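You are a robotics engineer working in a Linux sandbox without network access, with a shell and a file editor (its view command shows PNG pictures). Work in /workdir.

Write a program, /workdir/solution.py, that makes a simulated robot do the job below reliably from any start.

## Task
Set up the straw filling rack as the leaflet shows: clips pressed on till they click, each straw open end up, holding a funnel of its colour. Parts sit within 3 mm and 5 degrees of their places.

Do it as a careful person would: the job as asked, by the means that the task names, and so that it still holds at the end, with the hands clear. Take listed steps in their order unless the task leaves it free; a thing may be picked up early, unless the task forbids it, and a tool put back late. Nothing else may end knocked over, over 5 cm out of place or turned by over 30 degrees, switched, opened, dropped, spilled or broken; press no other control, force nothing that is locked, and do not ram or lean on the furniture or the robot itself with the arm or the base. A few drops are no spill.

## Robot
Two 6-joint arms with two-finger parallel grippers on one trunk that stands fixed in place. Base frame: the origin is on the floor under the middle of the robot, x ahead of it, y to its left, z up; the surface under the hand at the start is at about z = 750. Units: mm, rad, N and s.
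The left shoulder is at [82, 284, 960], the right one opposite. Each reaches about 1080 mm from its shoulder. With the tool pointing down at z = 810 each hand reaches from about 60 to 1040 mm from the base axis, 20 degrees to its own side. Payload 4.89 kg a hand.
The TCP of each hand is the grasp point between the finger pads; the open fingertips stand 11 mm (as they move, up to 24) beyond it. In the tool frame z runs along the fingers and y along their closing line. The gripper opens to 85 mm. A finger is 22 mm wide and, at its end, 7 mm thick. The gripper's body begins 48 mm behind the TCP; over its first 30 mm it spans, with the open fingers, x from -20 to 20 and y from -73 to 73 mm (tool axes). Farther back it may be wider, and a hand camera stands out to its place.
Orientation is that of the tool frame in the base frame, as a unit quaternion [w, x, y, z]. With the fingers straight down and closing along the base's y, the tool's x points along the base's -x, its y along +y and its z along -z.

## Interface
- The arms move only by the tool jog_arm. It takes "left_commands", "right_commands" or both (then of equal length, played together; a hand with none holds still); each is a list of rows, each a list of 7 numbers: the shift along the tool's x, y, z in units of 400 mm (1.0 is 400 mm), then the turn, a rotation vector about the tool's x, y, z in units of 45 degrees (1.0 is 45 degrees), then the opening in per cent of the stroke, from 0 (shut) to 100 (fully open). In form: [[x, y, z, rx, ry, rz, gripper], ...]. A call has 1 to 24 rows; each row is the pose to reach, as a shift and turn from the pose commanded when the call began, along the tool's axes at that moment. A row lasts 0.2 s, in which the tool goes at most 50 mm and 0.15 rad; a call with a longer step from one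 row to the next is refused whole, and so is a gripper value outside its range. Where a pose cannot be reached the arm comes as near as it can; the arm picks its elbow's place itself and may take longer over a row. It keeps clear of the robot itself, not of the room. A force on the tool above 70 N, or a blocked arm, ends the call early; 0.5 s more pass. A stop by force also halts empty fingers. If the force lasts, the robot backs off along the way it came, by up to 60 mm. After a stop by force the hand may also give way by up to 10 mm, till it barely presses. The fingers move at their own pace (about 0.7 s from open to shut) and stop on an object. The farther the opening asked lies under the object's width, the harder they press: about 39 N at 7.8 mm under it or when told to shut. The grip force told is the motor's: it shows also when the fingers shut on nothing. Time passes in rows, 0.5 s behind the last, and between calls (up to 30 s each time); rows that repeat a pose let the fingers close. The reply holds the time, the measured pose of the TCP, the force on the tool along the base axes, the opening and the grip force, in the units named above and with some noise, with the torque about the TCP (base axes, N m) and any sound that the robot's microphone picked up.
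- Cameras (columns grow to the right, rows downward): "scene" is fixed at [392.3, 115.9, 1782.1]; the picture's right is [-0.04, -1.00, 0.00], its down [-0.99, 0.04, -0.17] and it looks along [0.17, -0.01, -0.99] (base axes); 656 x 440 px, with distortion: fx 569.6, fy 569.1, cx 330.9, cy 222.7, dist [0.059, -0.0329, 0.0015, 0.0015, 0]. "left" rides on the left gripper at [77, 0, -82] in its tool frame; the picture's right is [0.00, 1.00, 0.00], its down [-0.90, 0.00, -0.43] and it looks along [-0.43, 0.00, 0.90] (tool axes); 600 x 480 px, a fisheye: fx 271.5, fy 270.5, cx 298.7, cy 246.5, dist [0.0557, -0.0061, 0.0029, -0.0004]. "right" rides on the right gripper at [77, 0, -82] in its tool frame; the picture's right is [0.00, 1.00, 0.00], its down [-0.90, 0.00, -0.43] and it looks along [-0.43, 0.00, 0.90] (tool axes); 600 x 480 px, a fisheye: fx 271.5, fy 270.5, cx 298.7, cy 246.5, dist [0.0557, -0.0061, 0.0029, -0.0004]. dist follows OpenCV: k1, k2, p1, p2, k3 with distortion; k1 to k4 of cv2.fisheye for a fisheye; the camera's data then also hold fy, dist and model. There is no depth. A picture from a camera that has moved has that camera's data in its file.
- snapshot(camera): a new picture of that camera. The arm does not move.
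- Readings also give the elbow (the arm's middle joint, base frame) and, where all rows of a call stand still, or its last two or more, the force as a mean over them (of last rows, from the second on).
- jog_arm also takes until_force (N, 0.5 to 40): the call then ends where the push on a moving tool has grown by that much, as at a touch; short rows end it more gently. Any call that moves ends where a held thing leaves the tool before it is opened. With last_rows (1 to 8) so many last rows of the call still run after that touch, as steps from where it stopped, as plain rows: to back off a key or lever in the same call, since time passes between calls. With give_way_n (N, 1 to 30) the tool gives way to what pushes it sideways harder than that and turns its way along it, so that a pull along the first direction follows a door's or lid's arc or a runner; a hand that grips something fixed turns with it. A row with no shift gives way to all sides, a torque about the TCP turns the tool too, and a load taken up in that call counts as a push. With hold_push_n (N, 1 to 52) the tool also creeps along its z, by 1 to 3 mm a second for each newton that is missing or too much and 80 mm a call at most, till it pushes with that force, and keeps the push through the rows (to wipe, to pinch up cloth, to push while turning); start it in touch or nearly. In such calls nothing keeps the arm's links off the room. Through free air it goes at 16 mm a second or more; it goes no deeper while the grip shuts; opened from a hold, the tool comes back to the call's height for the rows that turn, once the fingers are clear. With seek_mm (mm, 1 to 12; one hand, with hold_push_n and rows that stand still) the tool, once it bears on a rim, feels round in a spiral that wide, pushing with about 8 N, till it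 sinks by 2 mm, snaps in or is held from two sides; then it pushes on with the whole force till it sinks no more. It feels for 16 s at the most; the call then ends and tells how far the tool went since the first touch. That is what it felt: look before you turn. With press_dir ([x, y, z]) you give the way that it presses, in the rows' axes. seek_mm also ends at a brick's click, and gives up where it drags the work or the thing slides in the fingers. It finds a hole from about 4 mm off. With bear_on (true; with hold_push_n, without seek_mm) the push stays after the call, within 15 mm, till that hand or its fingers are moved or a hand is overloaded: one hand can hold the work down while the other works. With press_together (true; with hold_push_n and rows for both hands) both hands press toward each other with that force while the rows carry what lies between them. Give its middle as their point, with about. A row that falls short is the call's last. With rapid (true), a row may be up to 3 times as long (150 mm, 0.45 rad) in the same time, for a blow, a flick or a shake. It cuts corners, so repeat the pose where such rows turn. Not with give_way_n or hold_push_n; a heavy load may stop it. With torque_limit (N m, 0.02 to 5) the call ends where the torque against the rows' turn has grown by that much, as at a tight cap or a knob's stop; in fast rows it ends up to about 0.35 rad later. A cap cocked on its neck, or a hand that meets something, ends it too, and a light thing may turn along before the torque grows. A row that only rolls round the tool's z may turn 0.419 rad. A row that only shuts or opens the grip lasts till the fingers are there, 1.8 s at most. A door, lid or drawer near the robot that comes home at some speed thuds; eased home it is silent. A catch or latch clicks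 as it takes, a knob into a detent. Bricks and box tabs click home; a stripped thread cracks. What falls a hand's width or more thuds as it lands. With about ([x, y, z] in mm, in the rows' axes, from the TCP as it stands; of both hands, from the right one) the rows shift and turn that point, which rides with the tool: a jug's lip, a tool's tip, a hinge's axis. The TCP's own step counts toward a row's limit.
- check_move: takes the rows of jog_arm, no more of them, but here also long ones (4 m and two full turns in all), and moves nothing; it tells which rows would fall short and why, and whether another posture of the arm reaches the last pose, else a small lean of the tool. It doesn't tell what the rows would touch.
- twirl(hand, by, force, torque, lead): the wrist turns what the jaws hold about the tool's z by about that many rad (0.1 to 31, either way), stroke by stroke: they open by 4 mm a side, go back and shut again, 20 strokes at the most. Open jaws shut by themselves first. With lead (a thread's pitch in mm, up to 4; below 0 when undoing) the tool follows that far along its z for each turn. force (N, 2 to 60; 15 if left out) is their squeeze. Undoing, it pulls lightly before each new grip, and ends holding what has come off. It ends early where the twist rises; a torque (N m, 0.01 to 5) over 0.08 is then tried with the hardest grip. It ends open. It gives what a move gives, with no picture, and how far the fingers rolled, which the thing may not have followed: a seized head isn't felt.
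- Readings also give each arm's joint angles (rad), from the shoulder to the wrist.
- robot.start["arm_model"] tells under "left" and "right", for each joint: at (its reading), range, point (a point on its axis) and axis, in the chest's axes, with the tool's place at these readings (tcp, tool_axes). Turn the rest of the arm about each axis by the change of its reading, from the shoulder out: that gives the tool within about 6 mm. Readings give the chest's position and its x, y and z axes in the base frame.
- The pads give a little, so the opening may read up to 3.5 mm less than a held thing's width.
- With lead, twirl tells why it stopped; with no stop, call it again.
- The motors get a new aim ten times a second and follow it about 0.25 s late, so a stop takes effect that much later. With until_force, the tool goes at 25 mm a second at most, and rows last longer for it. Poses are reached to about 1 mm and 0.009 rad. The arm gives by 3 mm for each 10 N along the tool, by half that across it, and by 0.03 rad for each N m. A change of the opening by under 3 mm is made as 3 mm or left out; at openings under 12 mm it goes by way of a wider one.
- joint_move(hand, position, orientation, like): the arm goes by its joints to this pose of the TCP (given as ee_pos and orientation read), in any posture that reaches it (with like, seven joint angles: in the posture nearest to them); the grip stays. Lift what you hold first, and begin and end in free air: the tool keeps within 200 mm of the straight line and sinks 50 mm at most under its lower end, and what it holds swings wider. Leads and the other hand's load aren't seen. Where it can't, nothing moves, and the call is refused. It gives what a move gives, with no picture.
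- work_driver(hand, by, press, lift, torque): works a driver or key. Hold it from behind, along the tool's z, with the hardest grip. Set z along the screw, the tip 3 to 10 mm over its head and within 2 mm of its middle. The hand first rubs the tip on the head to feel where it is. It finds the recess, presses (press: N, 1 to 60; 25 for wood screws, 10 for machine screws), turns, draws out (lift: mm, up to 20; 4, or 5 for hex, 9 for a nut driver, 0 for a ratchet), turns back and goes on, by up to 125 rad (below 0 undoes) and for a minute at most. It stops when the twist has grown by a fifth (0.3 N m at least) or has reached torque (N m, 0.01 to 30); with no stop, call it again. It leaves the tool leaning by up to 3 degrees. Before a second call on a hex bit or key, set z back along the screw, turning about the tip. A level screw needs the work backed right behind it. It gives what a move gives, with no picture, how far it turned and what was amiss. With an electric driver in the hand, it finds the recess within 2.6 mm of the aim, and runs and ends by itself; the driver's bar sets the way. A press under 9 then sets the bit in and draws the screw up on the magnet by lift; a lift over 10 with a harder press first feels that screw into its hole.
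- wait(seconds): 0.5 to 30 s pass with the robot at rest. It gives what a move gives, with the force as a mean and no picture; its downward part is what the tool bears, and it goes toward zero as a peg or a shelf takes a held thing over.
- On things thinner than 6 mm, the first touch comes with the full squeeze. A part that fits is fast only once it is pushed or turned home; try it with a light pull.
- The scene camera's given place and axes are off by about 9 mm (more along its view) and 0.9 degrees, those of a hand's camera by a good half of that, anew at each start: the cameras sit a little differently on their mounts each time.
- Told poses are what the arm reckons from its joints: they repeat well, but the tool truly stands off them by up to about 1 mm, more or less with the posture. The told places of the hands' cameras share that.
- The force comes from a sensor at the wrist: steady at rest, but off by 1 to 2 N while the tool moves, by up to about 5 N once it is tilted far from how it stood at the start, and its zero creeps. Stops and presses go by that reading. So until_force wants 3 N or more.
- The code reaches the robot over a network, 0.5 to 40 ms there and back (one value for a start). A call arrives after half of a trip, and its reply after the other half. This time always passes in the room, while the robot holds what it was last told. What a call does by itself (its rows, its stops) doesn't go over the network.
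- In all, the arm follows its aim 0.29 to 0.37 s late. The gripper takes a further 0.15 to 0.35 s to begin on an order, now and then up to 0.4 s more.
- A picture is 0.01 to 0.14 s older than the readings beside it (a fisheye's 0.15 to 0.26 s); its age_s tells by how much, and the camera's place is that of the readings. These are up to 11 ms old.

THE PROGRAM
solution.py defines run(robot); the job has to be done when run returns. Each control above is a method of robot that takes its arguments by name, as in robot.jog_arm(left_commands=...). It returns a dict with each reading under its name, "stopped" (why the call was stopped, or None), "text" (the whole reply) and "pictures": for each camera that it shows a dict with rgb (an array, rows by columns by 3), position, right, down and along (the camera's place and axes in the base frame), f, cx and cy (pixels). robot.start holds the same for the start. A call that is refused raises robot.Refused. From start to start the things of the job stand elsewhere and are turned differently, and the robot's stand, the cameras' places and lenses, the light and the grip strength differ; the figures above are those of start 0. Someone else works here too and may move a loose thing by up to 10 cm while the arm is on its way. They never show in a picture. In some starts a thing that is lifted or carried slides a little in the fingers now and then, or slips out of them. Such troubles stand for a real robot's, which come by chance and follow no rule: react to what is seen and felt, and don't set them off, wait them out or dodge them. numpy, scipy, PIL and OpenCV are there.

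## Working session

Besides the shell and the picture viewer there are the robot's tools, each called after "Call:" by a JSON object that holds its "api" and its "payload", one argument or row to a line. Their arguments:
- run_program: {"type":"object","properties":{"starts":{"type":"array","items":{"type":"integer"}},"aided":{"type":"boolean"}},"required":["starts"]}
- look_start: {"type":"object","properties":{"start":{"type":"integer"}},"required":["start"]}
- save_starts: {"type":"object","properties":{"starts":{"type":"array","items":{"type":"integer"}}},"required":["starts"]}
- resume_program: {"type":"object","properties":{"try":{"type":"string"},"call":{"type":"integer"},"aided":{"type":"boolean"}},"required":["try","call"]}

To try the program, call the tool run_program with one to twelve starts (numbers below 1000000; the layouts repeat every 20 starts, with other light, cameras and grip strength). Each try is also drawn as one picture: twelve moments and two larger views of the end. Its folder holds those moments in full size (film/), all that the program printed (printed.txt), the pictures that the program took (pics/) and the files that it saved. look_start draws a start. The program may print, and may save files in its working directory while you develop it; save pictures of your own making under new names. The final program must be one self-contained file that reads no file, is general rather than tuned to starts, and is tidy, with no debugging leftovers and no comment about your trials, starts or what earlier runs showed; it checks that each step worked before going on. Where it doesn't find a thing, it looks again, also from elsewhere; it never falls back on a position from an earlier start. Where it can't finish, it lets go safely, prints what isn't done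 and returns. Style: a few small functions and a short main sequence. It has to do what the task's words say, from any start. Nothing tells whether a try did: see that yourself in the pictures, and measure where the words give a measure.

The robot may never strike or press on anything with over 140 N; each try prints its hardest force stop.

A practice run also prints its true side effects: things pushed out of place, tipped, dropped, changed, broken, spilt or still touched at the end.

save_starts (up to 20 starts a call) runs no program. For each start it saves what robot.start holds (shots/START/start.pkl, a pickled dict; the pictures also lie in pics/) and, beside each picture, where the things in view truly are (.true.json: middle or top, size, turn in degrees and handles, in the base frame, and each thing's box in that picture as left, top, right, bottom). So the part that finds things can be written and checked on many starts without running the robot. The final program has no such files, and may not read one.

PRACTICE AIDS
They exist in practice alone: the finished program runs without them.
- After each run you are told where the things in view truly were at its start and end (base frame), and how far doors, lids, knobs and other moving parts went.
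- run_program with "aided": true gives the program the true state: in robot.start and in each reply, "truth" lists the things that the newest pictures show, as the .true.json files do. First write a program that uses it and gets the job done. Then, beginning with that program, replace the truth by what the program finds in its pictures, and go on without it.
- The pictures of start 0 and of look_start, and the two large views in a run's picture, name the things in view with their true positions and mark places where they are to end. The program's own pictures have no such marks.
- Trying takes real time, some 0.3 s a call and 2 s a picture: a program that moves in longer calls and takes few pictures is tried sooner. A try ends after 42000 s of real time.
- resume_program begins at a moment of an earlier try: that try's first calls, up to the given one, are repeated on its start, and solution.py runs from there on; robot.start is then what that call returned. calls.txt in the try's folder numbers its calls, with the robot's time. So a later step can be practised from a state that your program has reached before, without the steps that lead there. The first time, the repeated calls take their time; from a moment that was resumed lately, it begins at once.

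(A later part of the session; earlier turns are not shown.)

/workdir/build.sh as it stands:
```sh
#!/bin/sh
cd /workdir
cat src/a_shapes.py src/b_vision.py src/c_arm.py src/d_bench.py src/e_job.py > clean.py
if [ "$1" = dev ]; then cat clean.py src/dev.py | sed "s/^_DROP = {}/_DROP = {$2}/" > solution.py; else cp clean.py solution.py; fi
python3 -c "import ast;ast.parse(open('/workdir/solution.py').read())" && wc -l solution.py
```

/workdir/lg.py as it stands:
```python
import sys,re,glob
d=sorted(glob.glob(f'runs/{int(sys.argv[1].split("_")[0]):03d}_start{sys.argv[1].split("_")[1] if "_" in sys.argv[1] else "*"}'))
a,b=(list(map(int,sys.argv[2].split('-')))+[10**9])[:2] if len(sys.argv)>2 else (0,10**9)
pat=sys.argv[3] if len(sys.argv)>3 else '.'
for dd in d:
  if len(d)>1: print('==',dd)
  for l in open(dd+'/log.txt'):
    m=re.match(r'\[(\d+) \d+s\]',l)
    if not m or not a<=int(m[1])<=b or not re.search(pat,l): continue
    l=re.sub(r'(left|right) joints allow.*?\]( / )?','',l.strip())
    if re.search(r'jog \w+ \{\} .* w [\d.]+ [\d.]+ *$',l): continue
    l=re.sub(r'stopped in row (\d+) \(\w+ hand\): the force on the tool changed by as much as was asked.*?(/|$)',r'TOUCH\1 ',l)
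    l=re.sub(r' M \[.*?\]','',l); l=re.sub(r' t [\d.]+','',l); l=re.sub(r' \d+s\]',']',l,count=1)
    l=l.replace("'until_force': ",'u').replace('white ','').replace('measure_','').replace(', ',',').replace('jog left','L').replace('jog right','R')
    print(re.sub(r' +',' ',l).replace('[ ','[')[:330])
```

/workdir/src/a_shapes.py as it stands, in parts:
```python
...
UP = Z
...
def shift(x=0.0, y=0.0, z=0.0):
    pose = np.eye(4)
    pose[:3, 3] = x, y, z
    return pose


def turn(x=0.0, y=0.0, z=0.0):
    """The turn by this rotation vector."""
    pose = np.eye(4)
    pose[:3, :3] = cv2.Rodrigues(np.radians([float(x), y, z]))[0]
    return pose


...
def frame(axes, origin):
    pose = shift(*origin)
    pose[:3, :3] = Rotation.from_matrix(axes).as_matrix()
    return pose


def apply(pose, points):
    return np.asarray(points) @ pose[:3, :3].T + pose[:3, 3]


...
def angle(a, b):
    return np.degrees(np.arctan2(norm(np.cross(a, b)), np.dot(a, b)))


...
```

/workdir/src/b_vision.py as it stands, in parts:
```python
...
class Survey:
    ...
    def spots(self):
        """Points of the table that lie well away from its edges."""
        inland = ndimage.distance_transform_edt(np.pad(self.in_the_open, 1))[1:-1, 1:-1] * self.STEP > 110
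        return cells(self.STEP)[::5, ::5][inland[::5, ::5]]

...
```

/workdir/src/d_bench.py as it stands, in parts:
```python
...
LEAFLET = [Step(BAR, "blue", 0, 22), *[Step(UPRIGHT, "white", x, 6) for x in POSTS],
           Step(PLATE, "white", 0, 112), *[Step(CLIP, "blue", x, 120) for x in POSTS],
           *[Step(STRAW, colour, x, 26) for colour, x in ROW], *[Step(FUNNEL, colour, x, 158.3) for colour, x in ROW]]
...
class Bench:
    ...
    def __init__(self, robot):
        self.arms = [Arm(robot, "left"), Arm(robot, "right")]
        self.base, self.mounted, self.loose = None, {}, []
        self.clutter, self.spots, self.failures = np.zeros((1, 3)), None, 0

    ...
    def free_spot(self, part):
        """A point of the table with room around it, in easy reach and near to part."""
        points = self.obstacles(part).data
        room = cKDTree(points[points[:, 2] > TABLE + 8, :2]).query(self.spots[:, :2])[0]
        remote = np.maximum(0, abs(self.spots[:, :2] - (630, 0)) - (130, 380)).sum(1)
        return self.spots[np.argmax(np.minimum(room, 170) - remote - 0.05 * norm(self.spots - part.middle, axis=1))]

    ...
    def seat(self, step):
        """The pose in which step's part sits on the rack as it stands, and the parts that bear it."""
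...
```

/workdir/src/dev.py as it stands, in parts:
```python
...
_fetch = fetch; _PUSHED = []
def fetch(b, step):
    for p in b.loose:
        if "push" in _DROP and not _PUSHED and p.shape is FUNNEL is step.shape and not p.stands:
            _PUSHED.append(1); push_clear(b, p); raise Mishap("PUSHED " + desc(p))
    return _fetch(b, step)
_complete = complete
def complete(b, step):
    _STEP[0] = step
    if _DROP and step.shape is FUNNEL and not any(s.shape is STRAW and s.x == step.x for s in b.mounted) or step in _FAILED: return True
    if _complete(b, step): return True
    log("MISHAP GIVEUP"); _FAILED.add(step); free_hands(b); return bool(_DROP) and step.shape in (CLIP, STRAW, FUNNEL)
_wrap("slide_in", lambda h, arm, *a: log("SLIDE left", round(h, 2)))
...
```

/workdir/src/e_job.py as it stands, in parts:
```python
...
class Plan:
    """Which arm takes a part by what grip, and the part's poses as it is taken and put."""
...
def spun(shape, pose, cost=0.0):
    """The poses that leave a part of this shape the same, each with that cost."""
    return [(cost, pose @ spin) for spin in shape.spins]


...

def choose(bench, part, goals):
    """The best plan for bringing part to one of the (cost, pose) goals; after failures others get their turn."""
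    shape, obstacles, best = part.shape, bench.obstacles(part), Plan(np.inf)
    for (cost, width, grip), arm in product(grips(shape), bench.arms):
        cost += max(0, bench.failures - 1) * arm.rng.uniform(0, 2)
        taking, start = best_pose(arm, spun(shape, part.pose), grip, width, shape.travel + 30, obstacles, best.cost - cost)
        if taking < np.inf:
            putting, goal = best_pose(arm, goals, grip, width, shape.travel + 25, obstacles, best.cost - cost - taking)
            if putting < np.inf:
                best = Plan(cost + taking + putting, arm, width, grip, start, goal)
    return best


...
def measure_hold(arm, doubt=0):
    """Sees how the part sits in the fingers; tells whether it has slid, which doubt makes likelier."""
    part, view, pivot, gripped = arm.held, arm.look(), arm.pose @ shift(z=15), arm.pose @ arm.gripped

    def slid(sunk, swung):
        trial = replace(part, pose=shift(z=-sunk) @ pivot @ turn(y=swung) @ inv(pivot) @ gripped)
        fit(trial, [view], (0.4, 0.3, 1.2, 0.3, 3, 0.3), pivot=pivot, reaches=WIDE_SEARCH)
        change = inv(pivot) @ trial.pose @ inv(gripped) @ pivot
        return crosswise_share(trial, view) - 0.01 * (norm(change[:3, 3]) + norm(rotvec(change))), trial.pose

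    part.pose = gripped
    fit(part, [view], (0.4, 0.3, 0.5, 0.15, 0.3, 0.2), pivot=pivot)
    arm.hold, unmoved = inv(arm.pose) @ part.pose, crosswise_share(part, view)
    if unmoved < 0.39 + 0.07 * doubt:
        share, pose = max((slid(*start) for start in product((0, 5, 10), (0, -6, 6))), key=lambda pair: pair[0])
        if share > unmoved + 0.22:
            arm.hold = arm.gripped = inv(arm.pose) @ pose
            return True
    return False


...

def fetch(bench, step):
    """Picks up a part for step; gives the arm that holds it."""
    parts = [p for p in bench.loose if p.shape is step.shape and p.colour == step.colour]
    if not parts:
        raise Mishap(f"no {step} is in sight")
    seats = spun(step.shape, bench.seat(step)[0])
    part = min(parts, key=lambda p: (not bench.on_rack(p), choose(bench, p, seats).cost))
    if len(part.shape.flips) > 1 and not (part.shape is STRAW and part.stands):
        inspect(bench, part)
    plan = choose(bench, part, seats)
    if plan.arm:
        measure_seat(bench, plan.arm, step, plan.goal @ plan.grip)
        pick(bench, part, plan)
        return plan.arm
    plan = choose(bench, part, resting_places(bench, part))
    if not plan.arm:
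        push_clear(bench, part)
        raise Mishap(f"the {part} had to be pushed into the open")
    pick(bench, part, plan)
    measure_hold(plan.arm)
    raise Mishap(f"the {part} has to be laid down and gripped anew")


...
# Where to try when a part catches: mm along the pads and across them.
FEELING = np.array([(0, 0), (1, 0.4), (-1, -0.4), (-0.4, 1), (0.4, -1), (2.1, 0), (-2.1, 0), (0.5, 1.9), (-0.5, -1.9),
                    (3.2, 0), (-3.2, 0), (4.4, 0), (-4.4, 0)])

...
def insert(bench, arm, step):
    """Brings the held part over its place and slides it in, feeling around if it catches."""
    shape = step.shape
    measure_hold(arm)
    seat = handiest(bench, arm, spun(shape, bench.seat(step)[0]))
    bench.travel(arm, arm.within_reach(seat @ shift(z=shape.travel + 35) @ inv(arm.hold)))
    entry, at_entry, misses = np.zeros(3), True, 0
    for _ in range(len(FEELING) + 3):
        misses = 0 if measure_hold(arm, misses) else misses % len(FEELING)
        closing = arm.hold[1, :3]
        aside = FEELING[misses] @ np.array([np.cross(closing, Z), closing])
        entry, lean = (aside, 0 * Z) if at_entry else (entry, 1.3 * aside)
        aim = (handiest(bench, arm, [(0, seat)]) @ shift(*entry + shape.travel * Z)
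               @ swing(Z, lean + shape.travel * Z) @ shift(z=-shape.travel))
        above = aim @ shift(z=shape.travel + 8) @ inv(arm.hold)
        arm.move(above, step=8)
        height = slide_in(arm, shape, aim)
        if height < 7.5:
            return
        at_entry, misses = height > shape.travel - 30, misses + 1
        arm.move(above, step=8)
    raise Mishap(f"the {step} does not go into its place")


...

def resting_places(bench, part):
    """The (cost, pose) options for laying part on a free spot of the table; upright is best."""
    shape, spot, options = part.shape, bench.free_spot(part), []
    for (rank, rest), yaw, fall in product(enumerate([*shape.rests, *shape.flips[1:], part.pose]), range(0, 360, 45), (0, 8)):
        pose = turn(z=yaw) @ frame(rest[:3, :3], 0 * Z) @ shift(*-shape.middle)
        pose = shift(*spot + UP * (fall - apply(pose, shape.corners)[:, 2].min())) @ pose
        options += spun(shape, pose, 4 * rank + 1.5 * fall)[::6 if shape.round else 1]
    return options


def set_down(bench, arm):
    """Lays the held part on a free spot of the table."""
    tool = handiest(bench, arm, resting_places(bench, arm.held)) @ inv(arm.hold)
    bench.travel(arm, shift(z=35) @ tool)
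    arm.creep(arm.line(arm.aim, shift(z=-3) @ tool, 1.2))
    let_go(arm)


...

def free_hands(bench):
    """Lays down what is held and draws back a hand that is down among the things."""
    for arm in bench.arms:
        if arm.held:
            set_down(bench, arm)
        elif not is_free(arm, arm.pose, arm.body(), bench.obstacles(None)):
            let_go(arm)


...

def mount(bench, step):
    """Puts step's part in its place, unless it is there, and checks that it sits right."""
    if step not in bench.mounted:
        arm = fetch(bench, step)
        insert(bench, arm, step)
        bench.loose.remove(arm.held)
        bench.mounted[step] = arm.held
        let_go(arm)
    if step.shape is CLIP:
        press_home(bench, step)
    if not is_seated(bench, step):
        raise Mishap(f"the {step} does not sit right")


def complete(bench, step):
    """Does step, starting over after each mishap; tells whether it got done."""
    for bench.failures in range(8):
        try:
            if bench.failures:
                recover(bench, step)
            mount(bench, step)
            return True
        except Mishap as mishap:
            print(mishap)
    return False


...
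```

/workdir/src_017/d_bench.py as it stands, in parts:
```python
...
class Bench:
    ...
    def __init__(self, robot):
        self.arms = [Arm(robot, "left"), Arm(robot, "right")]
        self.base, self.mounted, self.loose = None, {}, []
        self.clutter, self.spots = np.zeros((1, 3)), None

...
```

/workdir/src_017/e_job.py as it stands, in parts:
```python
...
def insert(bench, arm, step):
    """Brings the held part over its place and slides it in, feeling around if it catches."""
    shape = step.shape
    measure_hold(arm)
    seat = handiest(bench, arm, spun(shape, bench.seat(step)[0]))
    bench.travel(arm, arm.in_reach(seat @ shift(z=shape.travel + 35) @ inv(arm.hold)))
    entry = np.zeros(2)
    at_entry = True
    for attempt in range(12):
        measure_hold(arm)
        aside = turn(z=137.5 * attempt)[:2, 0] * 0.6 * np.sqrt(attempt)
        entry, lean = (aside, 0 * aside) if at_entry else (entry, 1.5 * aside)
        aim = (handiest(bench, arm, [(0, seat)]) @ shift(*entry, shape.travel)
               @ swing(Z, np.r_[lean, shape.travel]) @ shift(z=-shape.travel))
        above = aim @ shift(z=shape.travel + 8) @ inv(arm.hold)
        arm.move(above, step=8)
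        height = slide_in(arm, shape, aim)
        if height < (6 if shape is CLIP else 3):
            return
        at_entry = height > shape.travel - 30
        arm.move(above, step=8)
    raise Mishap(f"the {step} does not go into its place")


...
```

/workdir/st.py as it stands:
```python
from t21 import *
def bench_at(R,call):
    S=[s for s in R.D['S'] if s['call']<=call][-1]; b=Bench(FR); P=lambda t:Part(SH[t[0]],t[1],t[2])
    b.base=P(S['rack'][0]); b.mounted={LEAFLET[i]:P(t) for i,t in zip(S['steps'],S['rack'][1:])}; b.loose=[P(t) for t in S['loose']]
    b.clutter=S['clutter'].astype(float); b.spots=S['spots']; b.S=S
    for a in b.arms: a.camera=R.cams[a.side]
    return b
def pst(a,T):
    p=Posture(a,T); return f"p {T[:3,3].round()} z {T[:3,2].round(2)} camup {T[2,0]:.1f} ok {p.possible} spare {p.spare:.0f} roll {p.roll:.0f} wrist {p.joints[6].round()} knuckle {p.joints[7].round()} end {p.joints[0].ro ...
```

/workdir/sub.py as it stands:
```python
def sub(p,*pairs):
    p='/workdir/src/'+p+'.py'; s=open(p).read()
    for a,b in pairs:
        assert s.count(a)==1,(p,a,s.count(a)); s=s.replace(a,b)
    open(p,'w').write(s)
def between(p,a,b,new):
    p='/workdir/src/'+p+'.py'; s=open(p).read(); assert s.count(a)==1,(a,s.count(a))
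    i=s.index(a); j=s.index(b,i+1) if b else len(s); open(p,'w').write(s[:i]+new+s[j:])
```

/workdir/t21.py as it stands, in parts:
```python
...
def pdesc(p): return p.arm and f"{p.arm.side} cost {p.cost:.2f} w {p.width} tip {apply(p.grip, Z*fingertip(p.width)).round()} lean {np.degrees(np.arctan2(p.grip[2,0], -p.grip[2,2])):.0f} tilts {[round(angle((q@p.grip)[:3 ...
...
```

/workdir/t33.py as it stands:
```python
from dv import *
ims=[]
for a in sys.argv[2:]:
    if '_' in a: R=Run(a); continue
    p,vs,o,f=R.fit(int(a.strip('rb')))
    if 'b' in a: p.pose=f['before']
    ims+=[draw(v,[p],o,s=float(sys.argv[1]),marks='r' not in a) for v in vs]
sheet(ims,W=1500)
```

```bash
cd /workdir && cat > e7.py <<'E'
from sub import *
sub('d_bench',("abs(self.spots[:, :2] - (630, 0)) - (130, 380)","abs(self.spots[:, :2] - (670, 0)) - (100, 400)"))
between('e_job','def resting_places','def set_down','''def resting_places(bench, step, part):
    """The (cost, pose) options for laying part on a free spot, rated by how easily it is mounted from there."""
    shape, spot, obstacles, options = part.shape, bench.free_spot(part), bench.obstacles(part), []
    seats = spun(shape, bench.seat(step)[0])
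    for rest, yaw in product([*shape.rests, *shape.flips[1:], part.pose], range(0, 360, 45)):
        pose = turn(z=yaw) @ frame(rest[:3, :3], 0 * Z) @ shift(*-shape.middle)
        pose = shift(*spot - UP * apply(pose, shape.corners)[:, 2].min()) @ pose
        cost = 20 - 6 * pose[2, 2]
        if pose[2, 2] > -0.5:
            cost = choose(bench, replace(part, pose=pose), seats, obstacles, limit=cost).cost
        for fall in (0, 8):
            options += spun(shape, shift(z=fall) @ pose, cost + 1.5 * fall)[::6 if shape.round else 1]
    return options


''')
sub('e_job',("def choose(bench, part, goals):","def choose(bench, part, goals, obstacles, limit=np.inf, whim=0):"),
("goals; after failures others get their turn.","goals; with whim, others get their turn."),
("    shape, obstacles, best = part.shape, bench.obstacles(part), Plan(np.inf)","    shape, best = part.shape, Plan(limit)"),
("cost += max(0, bench.failures - 1) * arm.rng.uniform(0, 2)","cost += whim * arm.rng.random()"),
("def fetch(bench, step):","def fetch(bench, step, whim):"),
("choose(bench, p, seats).cost","choose(bench, p, seats, bench.obstacles(p), whim=whim).cost"),
("plan = choose(bench, part, seats)","plan = choose(bench, part, seats, bench.obstacles(part), whim=whim)"),
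("plan = choose(bench, part, resting_places(bench, part))","plan = choose(bench, part, resting_places(bench, step, part), bench.obstacles(part), whim=whim)"),
("def set_down(bench, arm):","def set_down(bench, arm, step):"),
("resting_places(bench, arm.held)","resting_places(bench, step, arm.held)"),
("def free_hands(bench):","def free_hands(bench, step):"),("            set_down(bench, arm)","            set_down(bench, arm, step)"),
("    free_hands(bench)\n    bench.mounted","    free_hands(bench, step)\n    bench.mounted"),
("def mount(bench, step):","def mount(bench, step, whim):"),("arm = fetch(bench, step)","arm = fetch(bench, step, whim)"),
("    for bench.failures in range(8):\n        try:\n            if bench.failures:","    for attempt in range(12):\n        try:\n            if attempt:"),
("            mount(bench, step)\n","            mount(bench, step, whim=np.clip(2 * attempt - 2, 0, 8))\n"),
("        free_hands(bench)\n        for","        free_hands(bench, step)\n        for"),
("- 0.01 * (norm(change","- 0.02 * (norm(change"),("0.39 + 0.07 * doubt","0.4 + 0.03 * doubt"),
("""(2.1, 0), (-2.1, 0), (0.5, 1.9), (-0.5, -1.9),
                    (3.2, 0)""","""(2.1, 0), (-2.1, 0), (0.8, 1.7), (-0.8, -1.7),
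                    (1.6, -1.3), (-1.6, 1.3), (3.2, 0)"""),
("    entry, at_entry, misses = np.zeros(3), True, 0","    entry, at_entry, misses, catches = 0 * Z, True, 0, []"),
("        if height < 7.5:\n            return\n","        if height < 7.5 and arm.pose[2, 3] < max(catches, default=np.inf) - 4:\n            return\n        catches.append(arm.pose[2, 3])\n"))
sub('d_bench',("self.clutter, self.spots, self.failures = np.zeros((1, 3)), None, 0","self.clutter, self.spots = np.zeros((1, 3)), None"))
sub('dev',("def fetch(b, step):","def fetch(b, step, whim):"),("_fetch(b, step)","_fetch(b, step, whim)"),("free_hands(b)","free_hands(b, step)"))
E
python3 e7.py; python3 lg.py 21_45 505-660 'PLAN|SLID|MISHAP|inspect|MARK|STOCK green straw|hold_[0-9]|left the|sound|heard' | cut -c1-230 | sed 's/green straw//; s/ d \[.*//'; python3 lg.py 21_55 915-960 'jog|MISHAP|STOCK green' | cut -c1-200; python3 lg.py 21_43 230-345 'PLAN|SLID|MISHAP|hold_[0-9]|left the' | cut -c1-200| sed 's/ d \[.*//'
```

```text
[510] fit#122 hold_100 [148] 0.99  [630.94 289.5 940.94] yaw -72.43 tilt 0.22
[511] L {} [633.2,97.2,1083.2] F [-1.4,-0.8,0.9] w 9.9 0.1 heard: thud / stopped in row 8 (left hand): the held thing left the tool; the commanded pose is now the measured one
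[511] MISHAP the  slipped out of the fingers
[547] STOCK  [719.26 200.12 756.97] yaw -164.66 tilt 90.69 0.68
[561] fit#127 inspect [165,166,167,168] 0.83  [719.25 200.36 756.14] yaw -147.71 tilt 90.26
[561] MARK  tilt 90 0.93
[561] MARK  tilt 90 -0.16
[561] fit#128 inspect [165,166,167,168] 0.83  [719.25 200.36 756.14] yaw -147.72 tilt 90.26
[561] PLAN left  [719.25 200.36 756.14] yaw -147.72 tilt 90.26 cost 11.07 w 12 tip [-2. 0. 80.] lean -96 tilts [16,6]
[574] fit#132 hold_68 [172] 0.76  [717.77 200.98 795.57] yaw -83.52 tilt 89.51
[574] MISHAP the  has to be laid down and gripped anew
[577] L {u4.0} [497.8,-378.1,794.5] F [-1.0,-0.9,0.8] w 0.0 0.2 stopped in row 20 (left hand): the held thing left the tool; the commanded pose is now the measured one
[577] MISHAP the  slipped out of the fingers
[615] STOCK  [503.38 -379.08 757.78] yaw 63.71 tilt 90.41 0.69
[627] fit#137 inspect [189,190,191,192] 0.84  [503.52 -378.86 756.48] yaw 54.53 tilt 90.19
[627] MARK  tilt 90 0.64
[627] MARK  tilt 90 -0.53
[627] fit#138 inspect [189,190,191,192] 0.84  [503.51 -378.86 756.48] yaw 54.64 tilt 90.19
[632] PLAN right  [503.51 -378.86 756.48] yaw 54.64 tilt 90.19 cost 11.40 w 12 tip [-2. 0. 136.] lean -72 tilts [18,72]
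[645] fit#144 hold_100 [198] 1.00  [503.61 -379.06 797.72] yaw 85.39 tilt 91.04
[648] fit#145 hold_100 [199] 0.97  [635.88 -64.67 983.62] yaw 57.92 tilt 0.41
[654] SLIDE left -0.16
[919] L {u6} [691.5,-177.8,782.6] F [-0.5,0.0,-0.2] w 0.0 35.0
[920] L {u6} [674.7,-126.3,779.8] F [-0.6,0.3,-0.9] w 0.0 34.7
[921] L {u6} [672.8,-121.1,779.6] F [0.0,1.1,-0.2] w 0.0 34.8
[922] MISHAP PUSHED green funnel [692.11 -141.18 760.33] yaw -140.12 tilt 68.80
[959] STOCK green funnel [902.66 -67.79 771.09] yaw 45.13 tilt 0.52 0.97
[959] STOCK green funnel [684.79 -87.61 760.59] yaw -158.12 tilt 69.35 0.88
[237] R {} [529.8,-190.4,820.0] F [-0.1,-0.1,-0.5] w 10.1 0.0 stopped in row 7 (right hand): the held thing left the tool; the commanded pose is now the measured one
[237] MISHAP the blue clip slipped out of the fingers
[291] PLAN right blue clip [531.25 -189.23 759.55] yaw -23.84 tilt 0.01 cost 3.24 w 18.4 tip [0. 0. 4.] lean 0 tilts [0,0]
[303] fit#59 hold_100 [104] 0.95 blue clip [531.41 -189.28 799.89] yaw 156.18 tilt 0.10
[305] fit#60 hold_100 [105] 0.73 blue clip [617.98 102.62 926.85] yaw 89.12 tilt 0.17
[310] SLIDE left 11.7
[312] fit#61 hold_93 [106] 0.74 blue clip [617.06 103.39 899.41] yaw 89.53 tilt 0.42
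[317] SLIDE left 12.36
[319] fit#62 hold_93 [107] 0.73 blue clip [617.74 103.16 899.08] yaw 89.34 tilt 0.16
[322] SLIDE left 11.53
[324] fit#63 hold_100 [108] 0.74 blue clip [615.4 102.56 899.16] yaw 89.32 tilt 0.49
[328] SLIDE left 3.22
```

```bash
cd /workdir && python3 lg.py 21_45 562-579 | cut -c1-200; sed -n '570,579p' runs/021_start45/calls.txt; python3 t33.py 1.5 21_45 131 132
```

```text
[565] fit#129 pick [169,170] 0.92 green straw [717.71 200.45 756.48] yaw -84.60 tilt 89.71 d [-1.53 0.1 0.34 0.04 -0.55 0.14]
[568] fit#130 pick [169,170,171] 0.93 green straw [717.84 200.54 756.52] yaw -84.45 tilt 89.68 d [0.12 0.09 0.04 0. -0.03 0.04]
[568] fit#131 pick [171] 0.92 green straw [717.98 200.62 756.52] yaw -84.42 tilt 89.68 d [0.14 0.07 0. -0. 0. 0.03]
[570] L {u4.0} [714.2,207.6,782.2] F [-1.2,-0.1,-0.5] w 23.9 0.1
[574] fit#132 hold_68 [172] 0.76 green straw [717.77 200.98 795.57] yaw -83.52 tilt 89.51 d [-0.01 0.29 0.33 0. -0.11 0.07]
[574] MISHAP the green straw has to be laid down and gripped anew
[577] L {u4.0} [497.8,-378.1,794.5] F [-1.0,-0.9,0.8] w 0.0 0.2 stopped in row 20 (left hand): the held thing left the tool; the commanded pose is now the measured one
[577] MISHAP the green straw slipped out of the fingers
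570 1222.8 s jog_arm
571 1224.9 s jog_arm
572 1226.7 s jog_arm
573 1229.0 s jog_arm
574 1229.0 s snapshot
575 1234.4 s jog_arm
576 1236.3 s jog_arm
577 1240.9 s jog_arm
578 1243.1 s jog_arm
579 1248.2 s jog_arm
```

View /workdir/v/a.png

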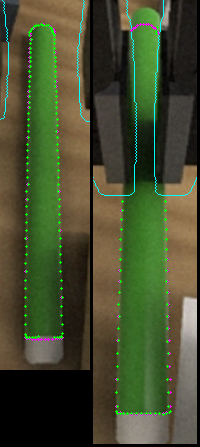

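```bash
cd /workdir && cat > t38.py <<'E'
from st import *
import time
R=Run(sys.argv[1]); b=bench_at(R,R.D['S'][0]['call'])
for step in LEAFLET:
    seats=spun(step.shape,b.seat(step)[0]); part=[p for p in b.loose if p.shape is step.shape and p.colour==step.colour][0]
    if step.x in (0,132,95):
      for rest in [*step.shape.rests[1:],*step.shape.flips[-1:]]:
        T=turn(z=float(sys.argv[2]))@frame(rest[:3,:3],0*Z); part.pose=shift(430,-300,750-apply(T,step.shape.corners)[:,2].min())@T; t=time.time(); ob=b.obstacles(part)
        p=choose(b,part,seats,ob); out=pdesc(p)
        if not p.arm:
            p=choose(b,part,resting_places(b,step,part),ob); out='VIA '+str(pdesc(p))+(' at %s'%p.goal[:3,3].round() if p.arm else '')
        print(step,'tilt %.0f'%angle(T[:3,2],UP),out,'%.0fs'%(time.time()-t),flush=True)
    b.loose.remove(part); part.pose=b.seat(step)[0]; b.mounted[step]=part
E
(OMP_NUM_THREADS=1 timeout 570 python3 t38.py 21_55 0 > v/o1.txt 2>&1 & OMP_NUM_THREADS=1 timeout 570 python3 t38.py 21_42 100 > v/o2.txt 2>&1; wait); cat v/o1.txt; echo; cat v/o2.txt
```

```text
blue well bar tilt 90 right cost 7.33 w 32 tip [1. 0. 9.] lean -36 tilts [54, 36] goal tilt 0 4s
blue well bar tilt 90 VIA left cost 12.61 w 18 tip [-2. -4.  9.] lean 180 tilts [24, 66] goal tilt 90 at [ 589. -300.  872.] 72s
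blue well bar tilt 180 VIA right cost 12.61 w 32 tip [-0.  0. 13.] lean 168 tilts [12, 78] goal tilt 90 at [ 580. -309.  872.] 74s
white upright tilt 90 right cost 7.12 w 60 tip [-3.  0. 94.] lean -60 tilts [30, 60] goal tilt 0 2s
white upright tilt 90 right cost 4.43 w 8 tip [  0.  -9. 100.] lean -48 tilts [42, 48] goal tilt 0 0s
white upright tilt 0 right cost 0.16 w 60 tip [ 0.  0. 84.] lean 0 tilts [0, 0] goal tilt 0 0s
white guide plate tilt 0 right cost 0.98 w 44 tip [0. 0. 3.] lean 0 tilts [0, 0] goal tilt 0 1s
blue clip tilt 90 right cost 6.88 w 18.4 tip [0. 0. 9.] lean -24 tilts [66, 24] goal tilt 0 3s
blue clip tilt 180 VIA left cost 12.55 w 18.4 tip [0. 0. 9.] lean 144 tilts [36, 54] goal tilt 90 at [ 586. -294.  767.] 36s
green straw tilt 90 right cost 7.36 w 12 tip [  0.   0. 135.] lean -72 tilts [18, 72] goal tilt 0 3s
green straw tilt 180 VIA right cost 14.81 w 12 tip [  0.   0. 135.] lean -108 tilts [72, 18] goal tilt 90 at [ 523. -357.  756.] 30s
green funnel tilt 70 right cost 2.15 w 32 tip [ 4.  0. 32.] lean -36 tilts [34, 36] goal tilt 0 2s
green funnel tilt 95 right cost 3.30 w 32 tip [ 6.  0. 34.] lean -60 tilts [35, 60] goal tilt 0 0s
green funnel tilt 180 VIA right cost 7.47 w 8 tip [4. 0. 8.] lean -132 tilts [48, 37] goal tilt 95 at [ 545. -275.  770.] 15s
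green funnel tilt 0 right cost 0.25 w 32 tip [ 0.  0. 31.] lean 0 tilts [0, 0] goal tilt 0 1s

blue well bar tilt 90 left cost 7.10 w 32 tip [-1.  0.  9.] lean 24 tilts [66, 24] goal tilt 0 13s
blue well bar tilt 90 VIA right cost 11.57 w 18 tip [ 3. -3.  9.] lean 180 tilts [48, 42] goal tilt 90 at [ 560. -369.  872.] 58s
blue well bar tilt 180 VIA right cost 12.83 w 32 tip [-0.  0. 13.] lean 168 tilts [12, 78] goal tilt 90 at [ 560. -369.  872.] 59s
white upright tilt 90 left cost 8.26 w 60 tip [-5.  0. 97.] lean -48 tilts [42, 48] goal tilt 0 2s
white upright tilt 90 right cost 4.36 w 8 tip [  0.  -9. 100.] lean -48 tilts [42, 48] goal tilt 0 0s
white upright tilt 0 right cost 0.33 w 60 tip [ 0.  0. 84.] lean 0 tilts [0, 0] goal tilt 0 0s
white guide plate tilt 0 left cost 1.01 w 44 tip [0. 0. 3.] lean 0 tilts [0, 0] goal tilt 0 1s
blue clip tilt 90 right cost 7.22 w 18.4 tip [0. 0. 9.] lean -36 tilts [54, 36] goal tilt 0 3s
blue clip tilt 180 VIA right cost 12.59 w 18.4 tip [0. 2. 7.] lean -132 tilts [48, 42] goal tilt 90 at [ 560. -351.  767.] 26s
green straw tilt 90 right cost 7.50 w 12 tip [  0.   0. 135.] lean -72 tilts [18, 72] goal tilt 0 2s
green straw tilt 180 VIA right cost 14.83 w 12 tip [  0.   0. 135.] lean -108 tilts [72, 18] goal tilt 90 at [ 503. -417.  756.] 33s
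green funnel tilt 70 right cost 2.29 w 32 tip [ 4.  0. 32.] lean -36 tilts [34, 36] goal tilt 0 3s
green funnel tilt 95 right cost 3.32 w 32 tip [ 5.  0. 33.] lean -48 tilts [47, 48] goal tilt 0 1s
green funnel tilt 180 VIA right cost 7.50 w 8 tip [4. 0. 8.] lean -132 tilts [48, 37] goal tilt 95 at [ 545. -375.  770.] 16s
green funnel tilt 0 right cost 0.29 w 32 tip [ 0.  0. 31.] lean 0 tilts [0, 0] goal tilt 0 1s
```

```bash
cd /workdir && ./build.sh dev '"clip":.5,"straw":.2,"funnel":.2,"upright":.4,"well bar":.5,"guide plate":.5'
```

```text
1460 solution.py
```

Call:
{"api": "run_program", "payload": {
  "starts": [46,29,33,37,39],
  "aided": true
}}

```text
start 46: the program ran to its end; ended at 5910 s after 2107 calls; force stops 0; side effects: none; picture: runs/022_start46/film.png
truly, at the start (base frame, mm): filling rack base middle [573.0, 62.0, 767.0], turned -24.0 degrees; well bar middle [792.0, 39.0, 773.0], turned -84.0 degrees; guide plate middle [881.0, 70.0, 768.0], turned -90.0 degrees; white upright middle [840.0, 320.0, 820.0], turned -102.0 degrees; white upright middle [830.0, 271.0, 820.0], turned -102.0 degrees; red straw middle [660.0, 349.0, 832.0], turned -69.0 degrees; red funnel middle [834.0, -160.0, 772.0], turned -40.0 degrees; red straw middle [605.0, 371.0, 832.0], turned -69.0 degrees; red funnel middle [609.0, -114.0, 772.0], turned -2.0 degrees; yellow straw middle [634.0, 296.0, 832.0], turned -69.0 degrees; yellow funnel middle [681.0, -79.0, 772.0], turned -29.0 degrees; yellow straw middle [646.0, 387.0, 832.0], turned -69.0 degrees; yellow funnel middle [593.0, -315.0, 772.0], turned -46.0 degrees; green straw middle [619.0, 333.0, 832.0], turned -69.0 degrees; green funnel middle [901.0, -238.0, 772.0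], turned 23.0 degrees; green straw middle [675.0, 312.0, 832.0], turned -69.0 degrees
truly, at the end (base frame, mm): filling rack base middle [573.0, 62.0, 767.0], turned -24.0 degrees; well bar middle [574.0, 62.0, 781.0], turned -24.0 degrees; guide plate middle [574.0, 62.0, 866.0], turned 156.0 degrees; white upright middle [453.0, 116.0, 819.0], turned 156.0 degrees; white upright middle [694.0, 9.0, 819.0], turned -24.0 degrees; red straw middle [522.0, 85.0, 851.0], turned -119.0 degrees; red funnel middle [522.0, 85.0, 930.0], turned -74.0 degrees; red straw middle [487.0, 100.0, 851.0], turned -77.0 degrees; red funnel middle [488.0, 100.0, 930.0], turned 7.0 degrees; yellow straw middle [591.0, 54.0, 851.0], turned -159.0 degrees; yellow funnel middle [591.0, 54.0, 930.0], turned -110.0 degrees; yellow straw middle [556.0, 70.0, 851.0], turned -136.0 degrees; yellow funnel middle [557.0, 70.0, 930.0], turned -64.0 degrees; green straw middle [661.0, 23.0, 851.0], turned -132.0 degrees; green funnel middle [661.0, 23.0, 930.0], turned 104.0 degrees; green straw middle [626.0, 39.0, 851.0], turned -74.0 degrees
the white upright slipped out of the fingers
the white upright has to be laid down and gripped anew
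the white upright slipped out of the fingers
the white upright has to be laid down and gripped anew
the white upright has to be laid down and gripped anew
the white guide plate slipped out of the fingers
the blue clip slipped out of the fingers
the blue clip has to be laid down and gripped anew
the blue clip has to be laid down and gripped anew
the blue clip has to be laid down and gripped anew
the blue clip has to be laid down and gripped anew
the blue clip has to be laid down and gripped anew
the blue clip has to be laid down and gripped anew
the blue clip has to be laid down and gripped anew
the blue clip has to be laid down and gripped anew
the blue clip has to be laid down and gripped anew
the blue clip has to be laid down and gripped anew
the blue clip has to be laid down and gripped anew
the blue clip slipped out of the fingers
the blue clip does not go into its place
the blue clip has to be laid down and gripped anew
the red straw slipped out of the fingers
The rack is set up.

start 29: the program ran to its end; ended at 4590 s after 1771 calls; force stops 0; side effects: none; picture: runs/022_start29/film.png
truly, at the start (base frame, mm): filling rack base middle [462.0, -4.0, 767.0], turned -2.0 degrees; well bar middle [663.0, 12.0, 773.0], turned -92.0 degrees; guide plate middle [741.0, 10.0, 768.0], turned -92.0 degrees; white upright middle [723.0, 272.0, 820.0], turned -59.0 degrees; white upright middle [749.0, 229.0, 820.0], turned -59.0 degrees; red straw middle [555.0, 250.0, 832.0], turned -52.0 degrees; red funnel middle [848.0, -256.0, 772.0], turned -44.0 degrees; red straw middle [496.0, 255.0, 832.0], turned -52.0 degrees; red funnel middle [560.0, -119.0, 772.0], turned 72.0 degrees; yellow straw middle [545.0, 192.0, 832.0], turned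 -52.0 degrees; yellow funnel middle [487.0, -138.0, 772.0], turned -177.0 degrees; yellow straw middle [531.0, 282.0, 832.0], turned -52.0 degrees; yellow funnel middle [747.0, -309.0, 772.0], turned -136.0 degrees; green straw middle [521.0, 223.0, 832.0], turned -52.0 degrees; green funnel middle [513.0, -308.0, 772.0], turned -76.0 degrees; green straw middle [580.0, 219.0, 832.0], turned -52.0 degrees
truly, at the end (base frame, mm): filling rack base middle [462.0, -4.0, 767.0], turned -2.0 degrees; well bar middle [462.0, -5.0, 781.0], turned -2.0 degrees; guide plate middle [462.0, -5.0, 866.0], turned -2.0 degrees; white upright middle [330.0, 1.0, 819.0], turned -2.0 degrees; white upright middle [594.0, -10.0, 819.0], turned 178.0 degrees; red straw middle [405.0, -2.0, 851.0], turned -94.0 degrees; red funnel middle [405.0, -2.0, 930.0], turned -38.0 degrees; red straw middle [367.0, 0.0, 851.0], turned -85.0 degrees; red funnel middle [367.0, -1.0, 930.0], turned 80.0 degrees; yellow straw middle [443.0, -5.0, 851.0], turned -19.0 degrees; yellow funnel middle [442.0, -4.0, 930.0], turned -145.0 degrees; yellow straw middle [481.0, -5.0, 851.0], turned -105.0 degrees; yellow funnel middle [481.0, -6.0, 930.0], turned 177.0 degrees; green straw middle [557.0, -8.0, 851.0], turned -121.0 degrees; green funnel middle [519.0, -7.0, 930.0], turned -75.0 degrees; green straw middle [519.0, -7.0, 851.0], turned -5.0 degrees
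the blue well bar slipped out of the fingers
the white upright slipped out of the fingers
the white guide plate slipped out of the fingers
the blue clip slipped out of the fingers
the fingers met something on the way to the blue clip
the blue clip has been moved
the blue clip has been moved
the blue clip has been moved
the blue clip has been moved
the blue clip has been moved
the blue clip has been moved
the blue clip has been moved
the blue clip has been moved
the blue clip has been moved
the blue clip has to be laid down and gripped anew
the blue clip slipped out of the fingers
the left arm was stopped on its way
the left arm was stopped on its way
the yellow funnel slipped out of the fingers
the green funnel slipped out of the fingers
the fingers missed the green funnel
Not in place: blue clip

start 33: the program ran to its end; ended at 3084 s after 1339 calls; force stops 0; side effects: none; picture: runs/022_start33/film.png
truly, at the start (base frame, mm): filling rack base middle [518.0, 144.0, 767.0], turned -15.0 degrees; well bar middle [755.0, 66.0, 773.0], turned -83.0 degrees; guide plate middle [832.0, 75.0, 768.0], turned -83.0 degrees; white upright middle [828.0, 325.0, 820.0], turned -113.0 degrees; white upright middle [809.0, 279.0, 820.0], turned -113.0 degrees; red straw middle [564.0, 336.0, 832.0], turned -54.0 degrees; red funnel middle [676.0, -68.0, 772.0], turned -102.0 degrees; red straw middle [504.0, 342.0, 832.0], turned -54.0 degrees; red funnel middle [744.0, -113.0, 772.0], turned -98.0 degrees; yellow straw middle [552.0, 278.0, 832.0], turned -54.0 degrees; yellow funnel middle [455.0, -156.0, 772.0], turned 118.0 degrees; yellow straw middle [540.0, 368.0, 832.0], turned -54.0 degrees; yellow funnel middle [602.0, -22.0,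 772.0], turned -100.0 degrees; green straw middle [528.0, 310.0, 832.0], turned -54.0 degrees; green funnel middle [887.0, -263.0, 772.0], turned 73.0 degrees; green straw middle [587.0, 304.0, 832.0], turned -54.0 degrees
truly, at the end (base frame, mm): filling rack base middle [518.0, 144.0, 767.0], turned -15.0 degrees; well bar middle [518.0, 143.0, 781.0], turned -15.0 degrees; guide plate middle [518.0, 144.0, 866.0], turned -15.0 degrees; white upright middle [390.0, 178.0, 819.0], turned 165.0 degrees; white upright middle [645.0, 110.0, 819.0], turned -15.0 degrees; red straw middle [463.0, 158.0, 851.0], turned -117.0 degrees; red funnel middle [426.0, 168.0, 930.0], turned -111.0 degrees; red straw middle [426.0, 168.0, 851.0], turned -59.0 degrees; red funnel middle [463.0, 158.0, 930.0], turned -127.0 degrees; yellow straw middle [537.0, 138.0, 851.0], turned -86.0 degrees; yellow funnel middle [499.0, 148.0, 930.0], turned 142.0 degrees; yellow straw middle [500.0, 148.0, 851.0], turned 2.0 degrees; yellow funnel middle [537.0, 139.0, 930.0], turned 5.0 degrees; green straw middle [610.0, 118.0, 851.0], turned -77.0 degrees; green funnel middle [609.0, 119.0, 930.0], turned 52.0 degrees; green straw middle [572.0, 129.0, 851.0], turned -82.0 degrees
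the blue well bar slipped out of the fingers
the white upright slipped out of the fingers
the blue clip slipped out of the fingers
the blue clip has to be laid down and gripped anew
the yellow funnel slipped out of the fingers
the yellow funnel has to be laid down and gripped anew
the left arm was stopped on its way
the left arm was stopped on its way
the left arm was stopped on its way
the left arm was stopped on its way
the left arm was stopped on its way
The rack is set up.

start 37: the program ran to its end; ended at 2118 s after 987 calls; force stops 0; side effects: none; picture: runs/022_start37/film.png
truly, at the start (base frame, mm): filling rack base middle [604.0, 15.0, 767.0], turned -41.0 degrees; well bar middle [830.0, 14.0, 773.0], turned -81.0 degrees; guide plate middle [892.0, 67.0, 768.0], turned -71.0 degrees; white upright middle [907.0, 319.0, 820.0], turned -109.0 degrees; white upright middle [890.0, 272.0, 820.0], turned -109.0 degrees; red straw middle [720.0, 314.0, 832.0], turned -85.0 degrees; red funnel middle [645.0, -167.0, 772.0], turned 17.0 degrees; red straw middle [673.0, 350.0, 832.0], turned -85.0 degrees; red funnel middle [894.0, -359.0, 772.0], turned -140.0 degrees; yellow straw middle [679.0, 270.0, 832.0], turned -85.0 degrees; yellow funnel middle [905.0, -225.0, 772.0], turned 103.0 degrees; yellow straw middle [717.0, 354.0, 832.0], turned -85.0 degrees; yellow funnel middle [802.0, -358.0, 772.0], turned -146.0 degrees; green straw middle [676.0, 310.0, 832.0], turned -85.0 degrees; green funnel middle [891.0, -148.0, 772.0], turned 91.0 degrees; green straw middle [723.0, 274.0, 832.0], turned -85.0 degrees
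truly, at the end (base frame, mm): filling rack base middle [604.0, 15.0, 767.0], turned -41.0 degrees; well bar middle [604.0, 15.0, 781.0], turned 138.0 degrees; guide plate middle [605.0, 15.0, 866.0], turned -41.0 degrees; white upright middle [703.0, -72.0, 819.0], turned 139.0 degrees; white upright middle [505.0, 102.0, 819.0], turned -42.0 degrees; red straw middle [561.0, 53.0, 851.0], turned -4.0 degrees; red funnel middle [533.0, 78.0, 930.0], turned 3.0 degrees; red straw middle [533.0, 78.0, 851.0], turned -58.0 degrees; red funnel middle [561.0, 53.0, 930.0], turned -170.0 degrees; yellow straw middle [618.0, 2.0, 851.0], turned 170.0 degrees; yellow funnel middle [590.0, 28.0, 930.0], turned 55.0 degrees; yellow straw middle [590.0, 27.0, 851.0], turned -149.0 degrees; yellow funnel middle [618.0, 2.0, 930.0], turned 25.0 degrees; green straw middle [675.0, -48.0, 851.0], turned -47.0 degrees; green funnel middle [675.0, -48.0, 930.0], turned 160.0 degrees; green straw middle [647.0, -22.0, 851.0], turned -49.0 degrees
the fingers cannot get at the white upright
the white guide plate slipped out of the fingers
the yellow funnel slipped out of the fingers
the yellow funnel has to be laid down and gripped anew
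The rack is set up.

start 39: the program ran to its end; ended at 2047 s after 646 calls; force stops 0; side effects: none; picture: runs/022_start39/film.png
truly, at the start (base frame, mm): filling rack base middle [586.0, 70.0, 767.0], turned 78.0 degrees; well bar middle [818.0, 73.0, 773.0], turned -89.0 degrees; guide plate middle [896.0, 75.0, 768.0], turned -89.0 degrees; white upright middle [825.0, 347.0, 820.0], turned -87.0 degrees; white upright middle [827.0, 298.0, 820.0], turned -87.0 degrees; red straw middle [680.0, 378.0, 832.0], turned -57.0 degrees; red funnel middle [944.0, -162.0, 772.0], turned -157.0 degrees; red straw middle [621.0, 388.0, 832.0], turned -57.0 degrees; red funnel middle [777.0, -303.0, 772.0], turned -16.0 degrees; yellow straw middle [664.0, 320.0, 832.0], turned -57.0 degrees; yellow funnel middle [800.0, -206.0, 772.0], turned 1.0 degrees; yellow straw middle [658.0, 411.0, 832.0], turned -57.0 degrees; yellow funnel middle [801.0, -83.0, 772.0], turned 4.0 degrees; green straw middle [643.0, 354.0, 832.0], turned -57.0 degrees; green funnel middle [885.0, -273.0, 772.0], turned -92.0 degrees; green straw middle [701.0, 344.0, 832.0], turned -57.0 degrees
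truly, at the end (base frame, mm): filling rack base middle [586.0, 70.0, 767.0], turned 78.0 degrees; well bar middle [586.0, 71.0, 781.0], turned -102.0 degrees; guide plate middle [896.0, 75.0, 768.0], turned -89.0 degrees; white upright middle [613.0, 200.0, 819.0], turned -102.0 degrees; white upright middle [745.0, 292.0, 793.0], turned -95.0 degrees; red straw middle [680.0, 378.0, 832.0], turned -57.0 degrees; red funnel middle [944.0, -162.0, 772.0], turned -157.0 degrees; red straw middle [621.0, 388.0, 832.0], turned -57.0 degrees; red funnel middle [777.0, -303.0, 772.0], turned -16.0 degrees; yellow straw middle [664.0, 320.0, 832.0], turned -57.0 degrees; yellow funnel middle [800.0, -206.0, 772.0], turned 1.0 degrees; yellow straw middle [658.0, 411.0, 832.0], turned -57.0 degrees; yellow funnel middle [801.0, -83.0, 772.0], turned 4.0 degrees; green straw middle [643.0, 354.0, 832.0], turned -57.0 degrees; green funnel middle [885.0, -273.0, 772.0], turned -92.0 degrees; green straw middle [701.0, 344.0, 832.0], turned -57.0 degrees
the white upright slipped out of the fingers
the fingers cannot get at the white upright
the fingers cannot get at the white upright
the fingers cannot get at the white upright
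the fingers cannot get at the white upright
the fingers cannot get at the white upright
the fingers cannot get at the white upright
the fingers cannot get at the white upright
the fingers cannot get at the white upright
the fingers cannot get at the white upright
the fingers cannot get at the white upright
the fingers cannot get at the white upright
the fingers cannot get at the white upright
Not in place: white upright, white guide plate, blue clip, blue clip, red straw, red straw, yellow straw, yellow straw, green straw, green straw, red funnel, red funnel, yellow funnel, yellow funnel, green funnel, green funnel
```

```bash
cd /workdir && F="s/ d \[.*//; s/blue clip//; s/ yaw [-0-9.]*//"; python3 lg.py 22_46 0-1500 'PLAN|MISHAP|MARK|STOCK blue clip' | sed "$F" | cut -c1-150 | awk '/MARK/{printf "%s/%s ",$(NF-1),$NF; next} /laid down/{next} /STOCK/{next} {print}'
```

```text
0/1.36 180/0.17 [67] PLAN left blue well bar [792.24 38.38 773.13] tilt 0.00 cost 2.59 w 32 tip [0. 0. 3.] lean 0 tilts [0,0]
[98] PLAN left upright [829.49 269.83 819. ] tilt 0.15 cost 1.45 w 60 tip [0. 0. 84.] lean 0 tilts [0,0]
[112] MISHAP the upright slipped out of the fingers
[161] PLAN left upright [839.9 318.8 819.69] tilt 0.23 cost 1.74 w 60 tip [0. 0. 84.] lean 0 tilts [0,0]
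[187] PLAN left upright [716.14 144.7 753.88] tilt 89.97 cost 7.57 w 60 tip [-3. 0. 94.] lean -60 tilts [30,60]
[200] MISHAP the upright slipped out of the fingers
[239] PLAN left upright [776.06 189.91 754.3 ] tilt 89.73 cost 12.59 w 60 tip [0. 0. 15.] lean -84 tilts [6,6]
[299] PLAN right upright [680.59 180.59 753.52] tilt 89.89 cost 9.32 w 60 tip [-6. 0. 96.] lean -60 tilts [30,60]
[362] PLAN right upright [641.28 142.24 765.24] tilt 79.52 cost 14.20 w 60 tip [5. 0. 58.] lean 48 tilts [32,48]
[419] PLAN left guide plate [881.05 68.87 766.92] tilt 0.97 cost 2.81 w 44 tip [-35. 0. 1.] lean 0 tilts [1,0]
[432] MISHAP the guide plate slipped out of the fingers
[485] PLAN right guide plate [766.11 51.31 762.44] tilt 3.97 cost 1.26 w 44 tip [-34. 0. 1.] lean -12 tilts [8,12]
0/0.17 90/0.01 90/-0.03 180/-0.02 [532] PLAN right  [584.11 -246.87 758.29] tilt 0.00 cost 2.23 w 18.4 tip [0. 0. 4.] lean 0 tilts [0,0]
[545] MISHAP the  slipped out of the fingers
0/0.17 90/-0.07 90/-0.0 180/1.1 [592] PLAN right  [627. -271.8 758.49] tilt 179.11 cost 27.56 w 18.4 tip [0. 0. 14.] lean 180 tilts [1,0]
0/0.17 90/-0.01 90/-0.06 180/1.04 [660] PLAN right  [681.1 179.95 759.67] tilt 178.70 cost 26.84 w 18.4 tip [0. 0. 14.] lean 180 tilts [1,0]
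0/0.17 90/0.02 90/-0.06 180/1.05 [724] PLAN left  [681.59 180.33 759.71] tilt 178.65 cost 26.40 w 18.4 tip [0. 0. 14.] lean 180 tilts [1,0]
0/0.17 90/-0.06 90/0.15 180/1.1 [787] PLAN left  [679.92 179.36 757.83] tilt 179.20 cost 27.81 w 18.4 tip [0. 0. 9.] lean 180 tilts [1,0]
0/0.17 90/0.0 90/0.15 180/1.11 [854] PLAN left  [678.67 179.43 757.89] tilt 179.34 cost 29.63 w 18.4 tip [0. 0. 14.] lean 180 tilts [1,1]
0/0.17 90/0.02 90/0.15 180/1.16 [918] PLAN right  [679.89 179.38 758.26] tilt 178.59 cost 29.63 w 34.4 tip [-0. 0. 14.] lean 180 tilts [1,0]
0/0.17 90/-0.03 90/-0.07 180/1.14 [984] PLAN left  [680.82 180.85 759.74] tilt 179.48 cost 27.07 w 18.4 tip [0. 0. 14.] lean 180 tilts [1,0]
0/0.17 90/0.15 90/-0.05 180/1.16 [1050] PLAN left  [679.89 179.1 757.93] tilt 179.34 cost 27.92 w 34.4 tip [-0. 0. 14.] lean 180 tilts [1,0]
0/0.17 90/-0.02 90/0.02 180/1.21 [1117] PLAN right  [679.08 179.05 758.05] tilt 179.52 cost 28.25 w 34.4 tip [-0. 0. 14.] lean 180 tilts [0,0]
0/0.17 90/0.0 90/0.03 180/-0.01 [1188] PLAN right  [914.03 -177.11 758.15] tilt 0.00 cost 4.72 w 18.4 tip [0. 0. 12.] lean 0 tilts [0,0]
0/0.17 90/0.03 90/0.15 180/1.07 [1229] PLAN left  [680.61 179.9 758.05] tilt 179.73 cost 26.11 w 18.4 tip [0. 0. 14.] lean 180 tilts [0,0]
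0/0.17 90/-0.04 90/0.15 180/1.07 [1295] PLAN left  [678.93 179.12 758.29] tilt 179.22 cost 26.09 w 18.4 tip [0. 0. 14.] lean 180 tilts [1,0]
[1310] MISHAP the  slipped out of the fingers
0/0.17 90/0.15 90/-0.04 180/0.0 [1360] PLAN right  [662.8 188.89 758.53] tilt 0.01 cost 3.75 w 18.4 tip [0. 0. 4.] lean 0 tilts [0,0]
[1494] MISHAP the  does not go into its place
```

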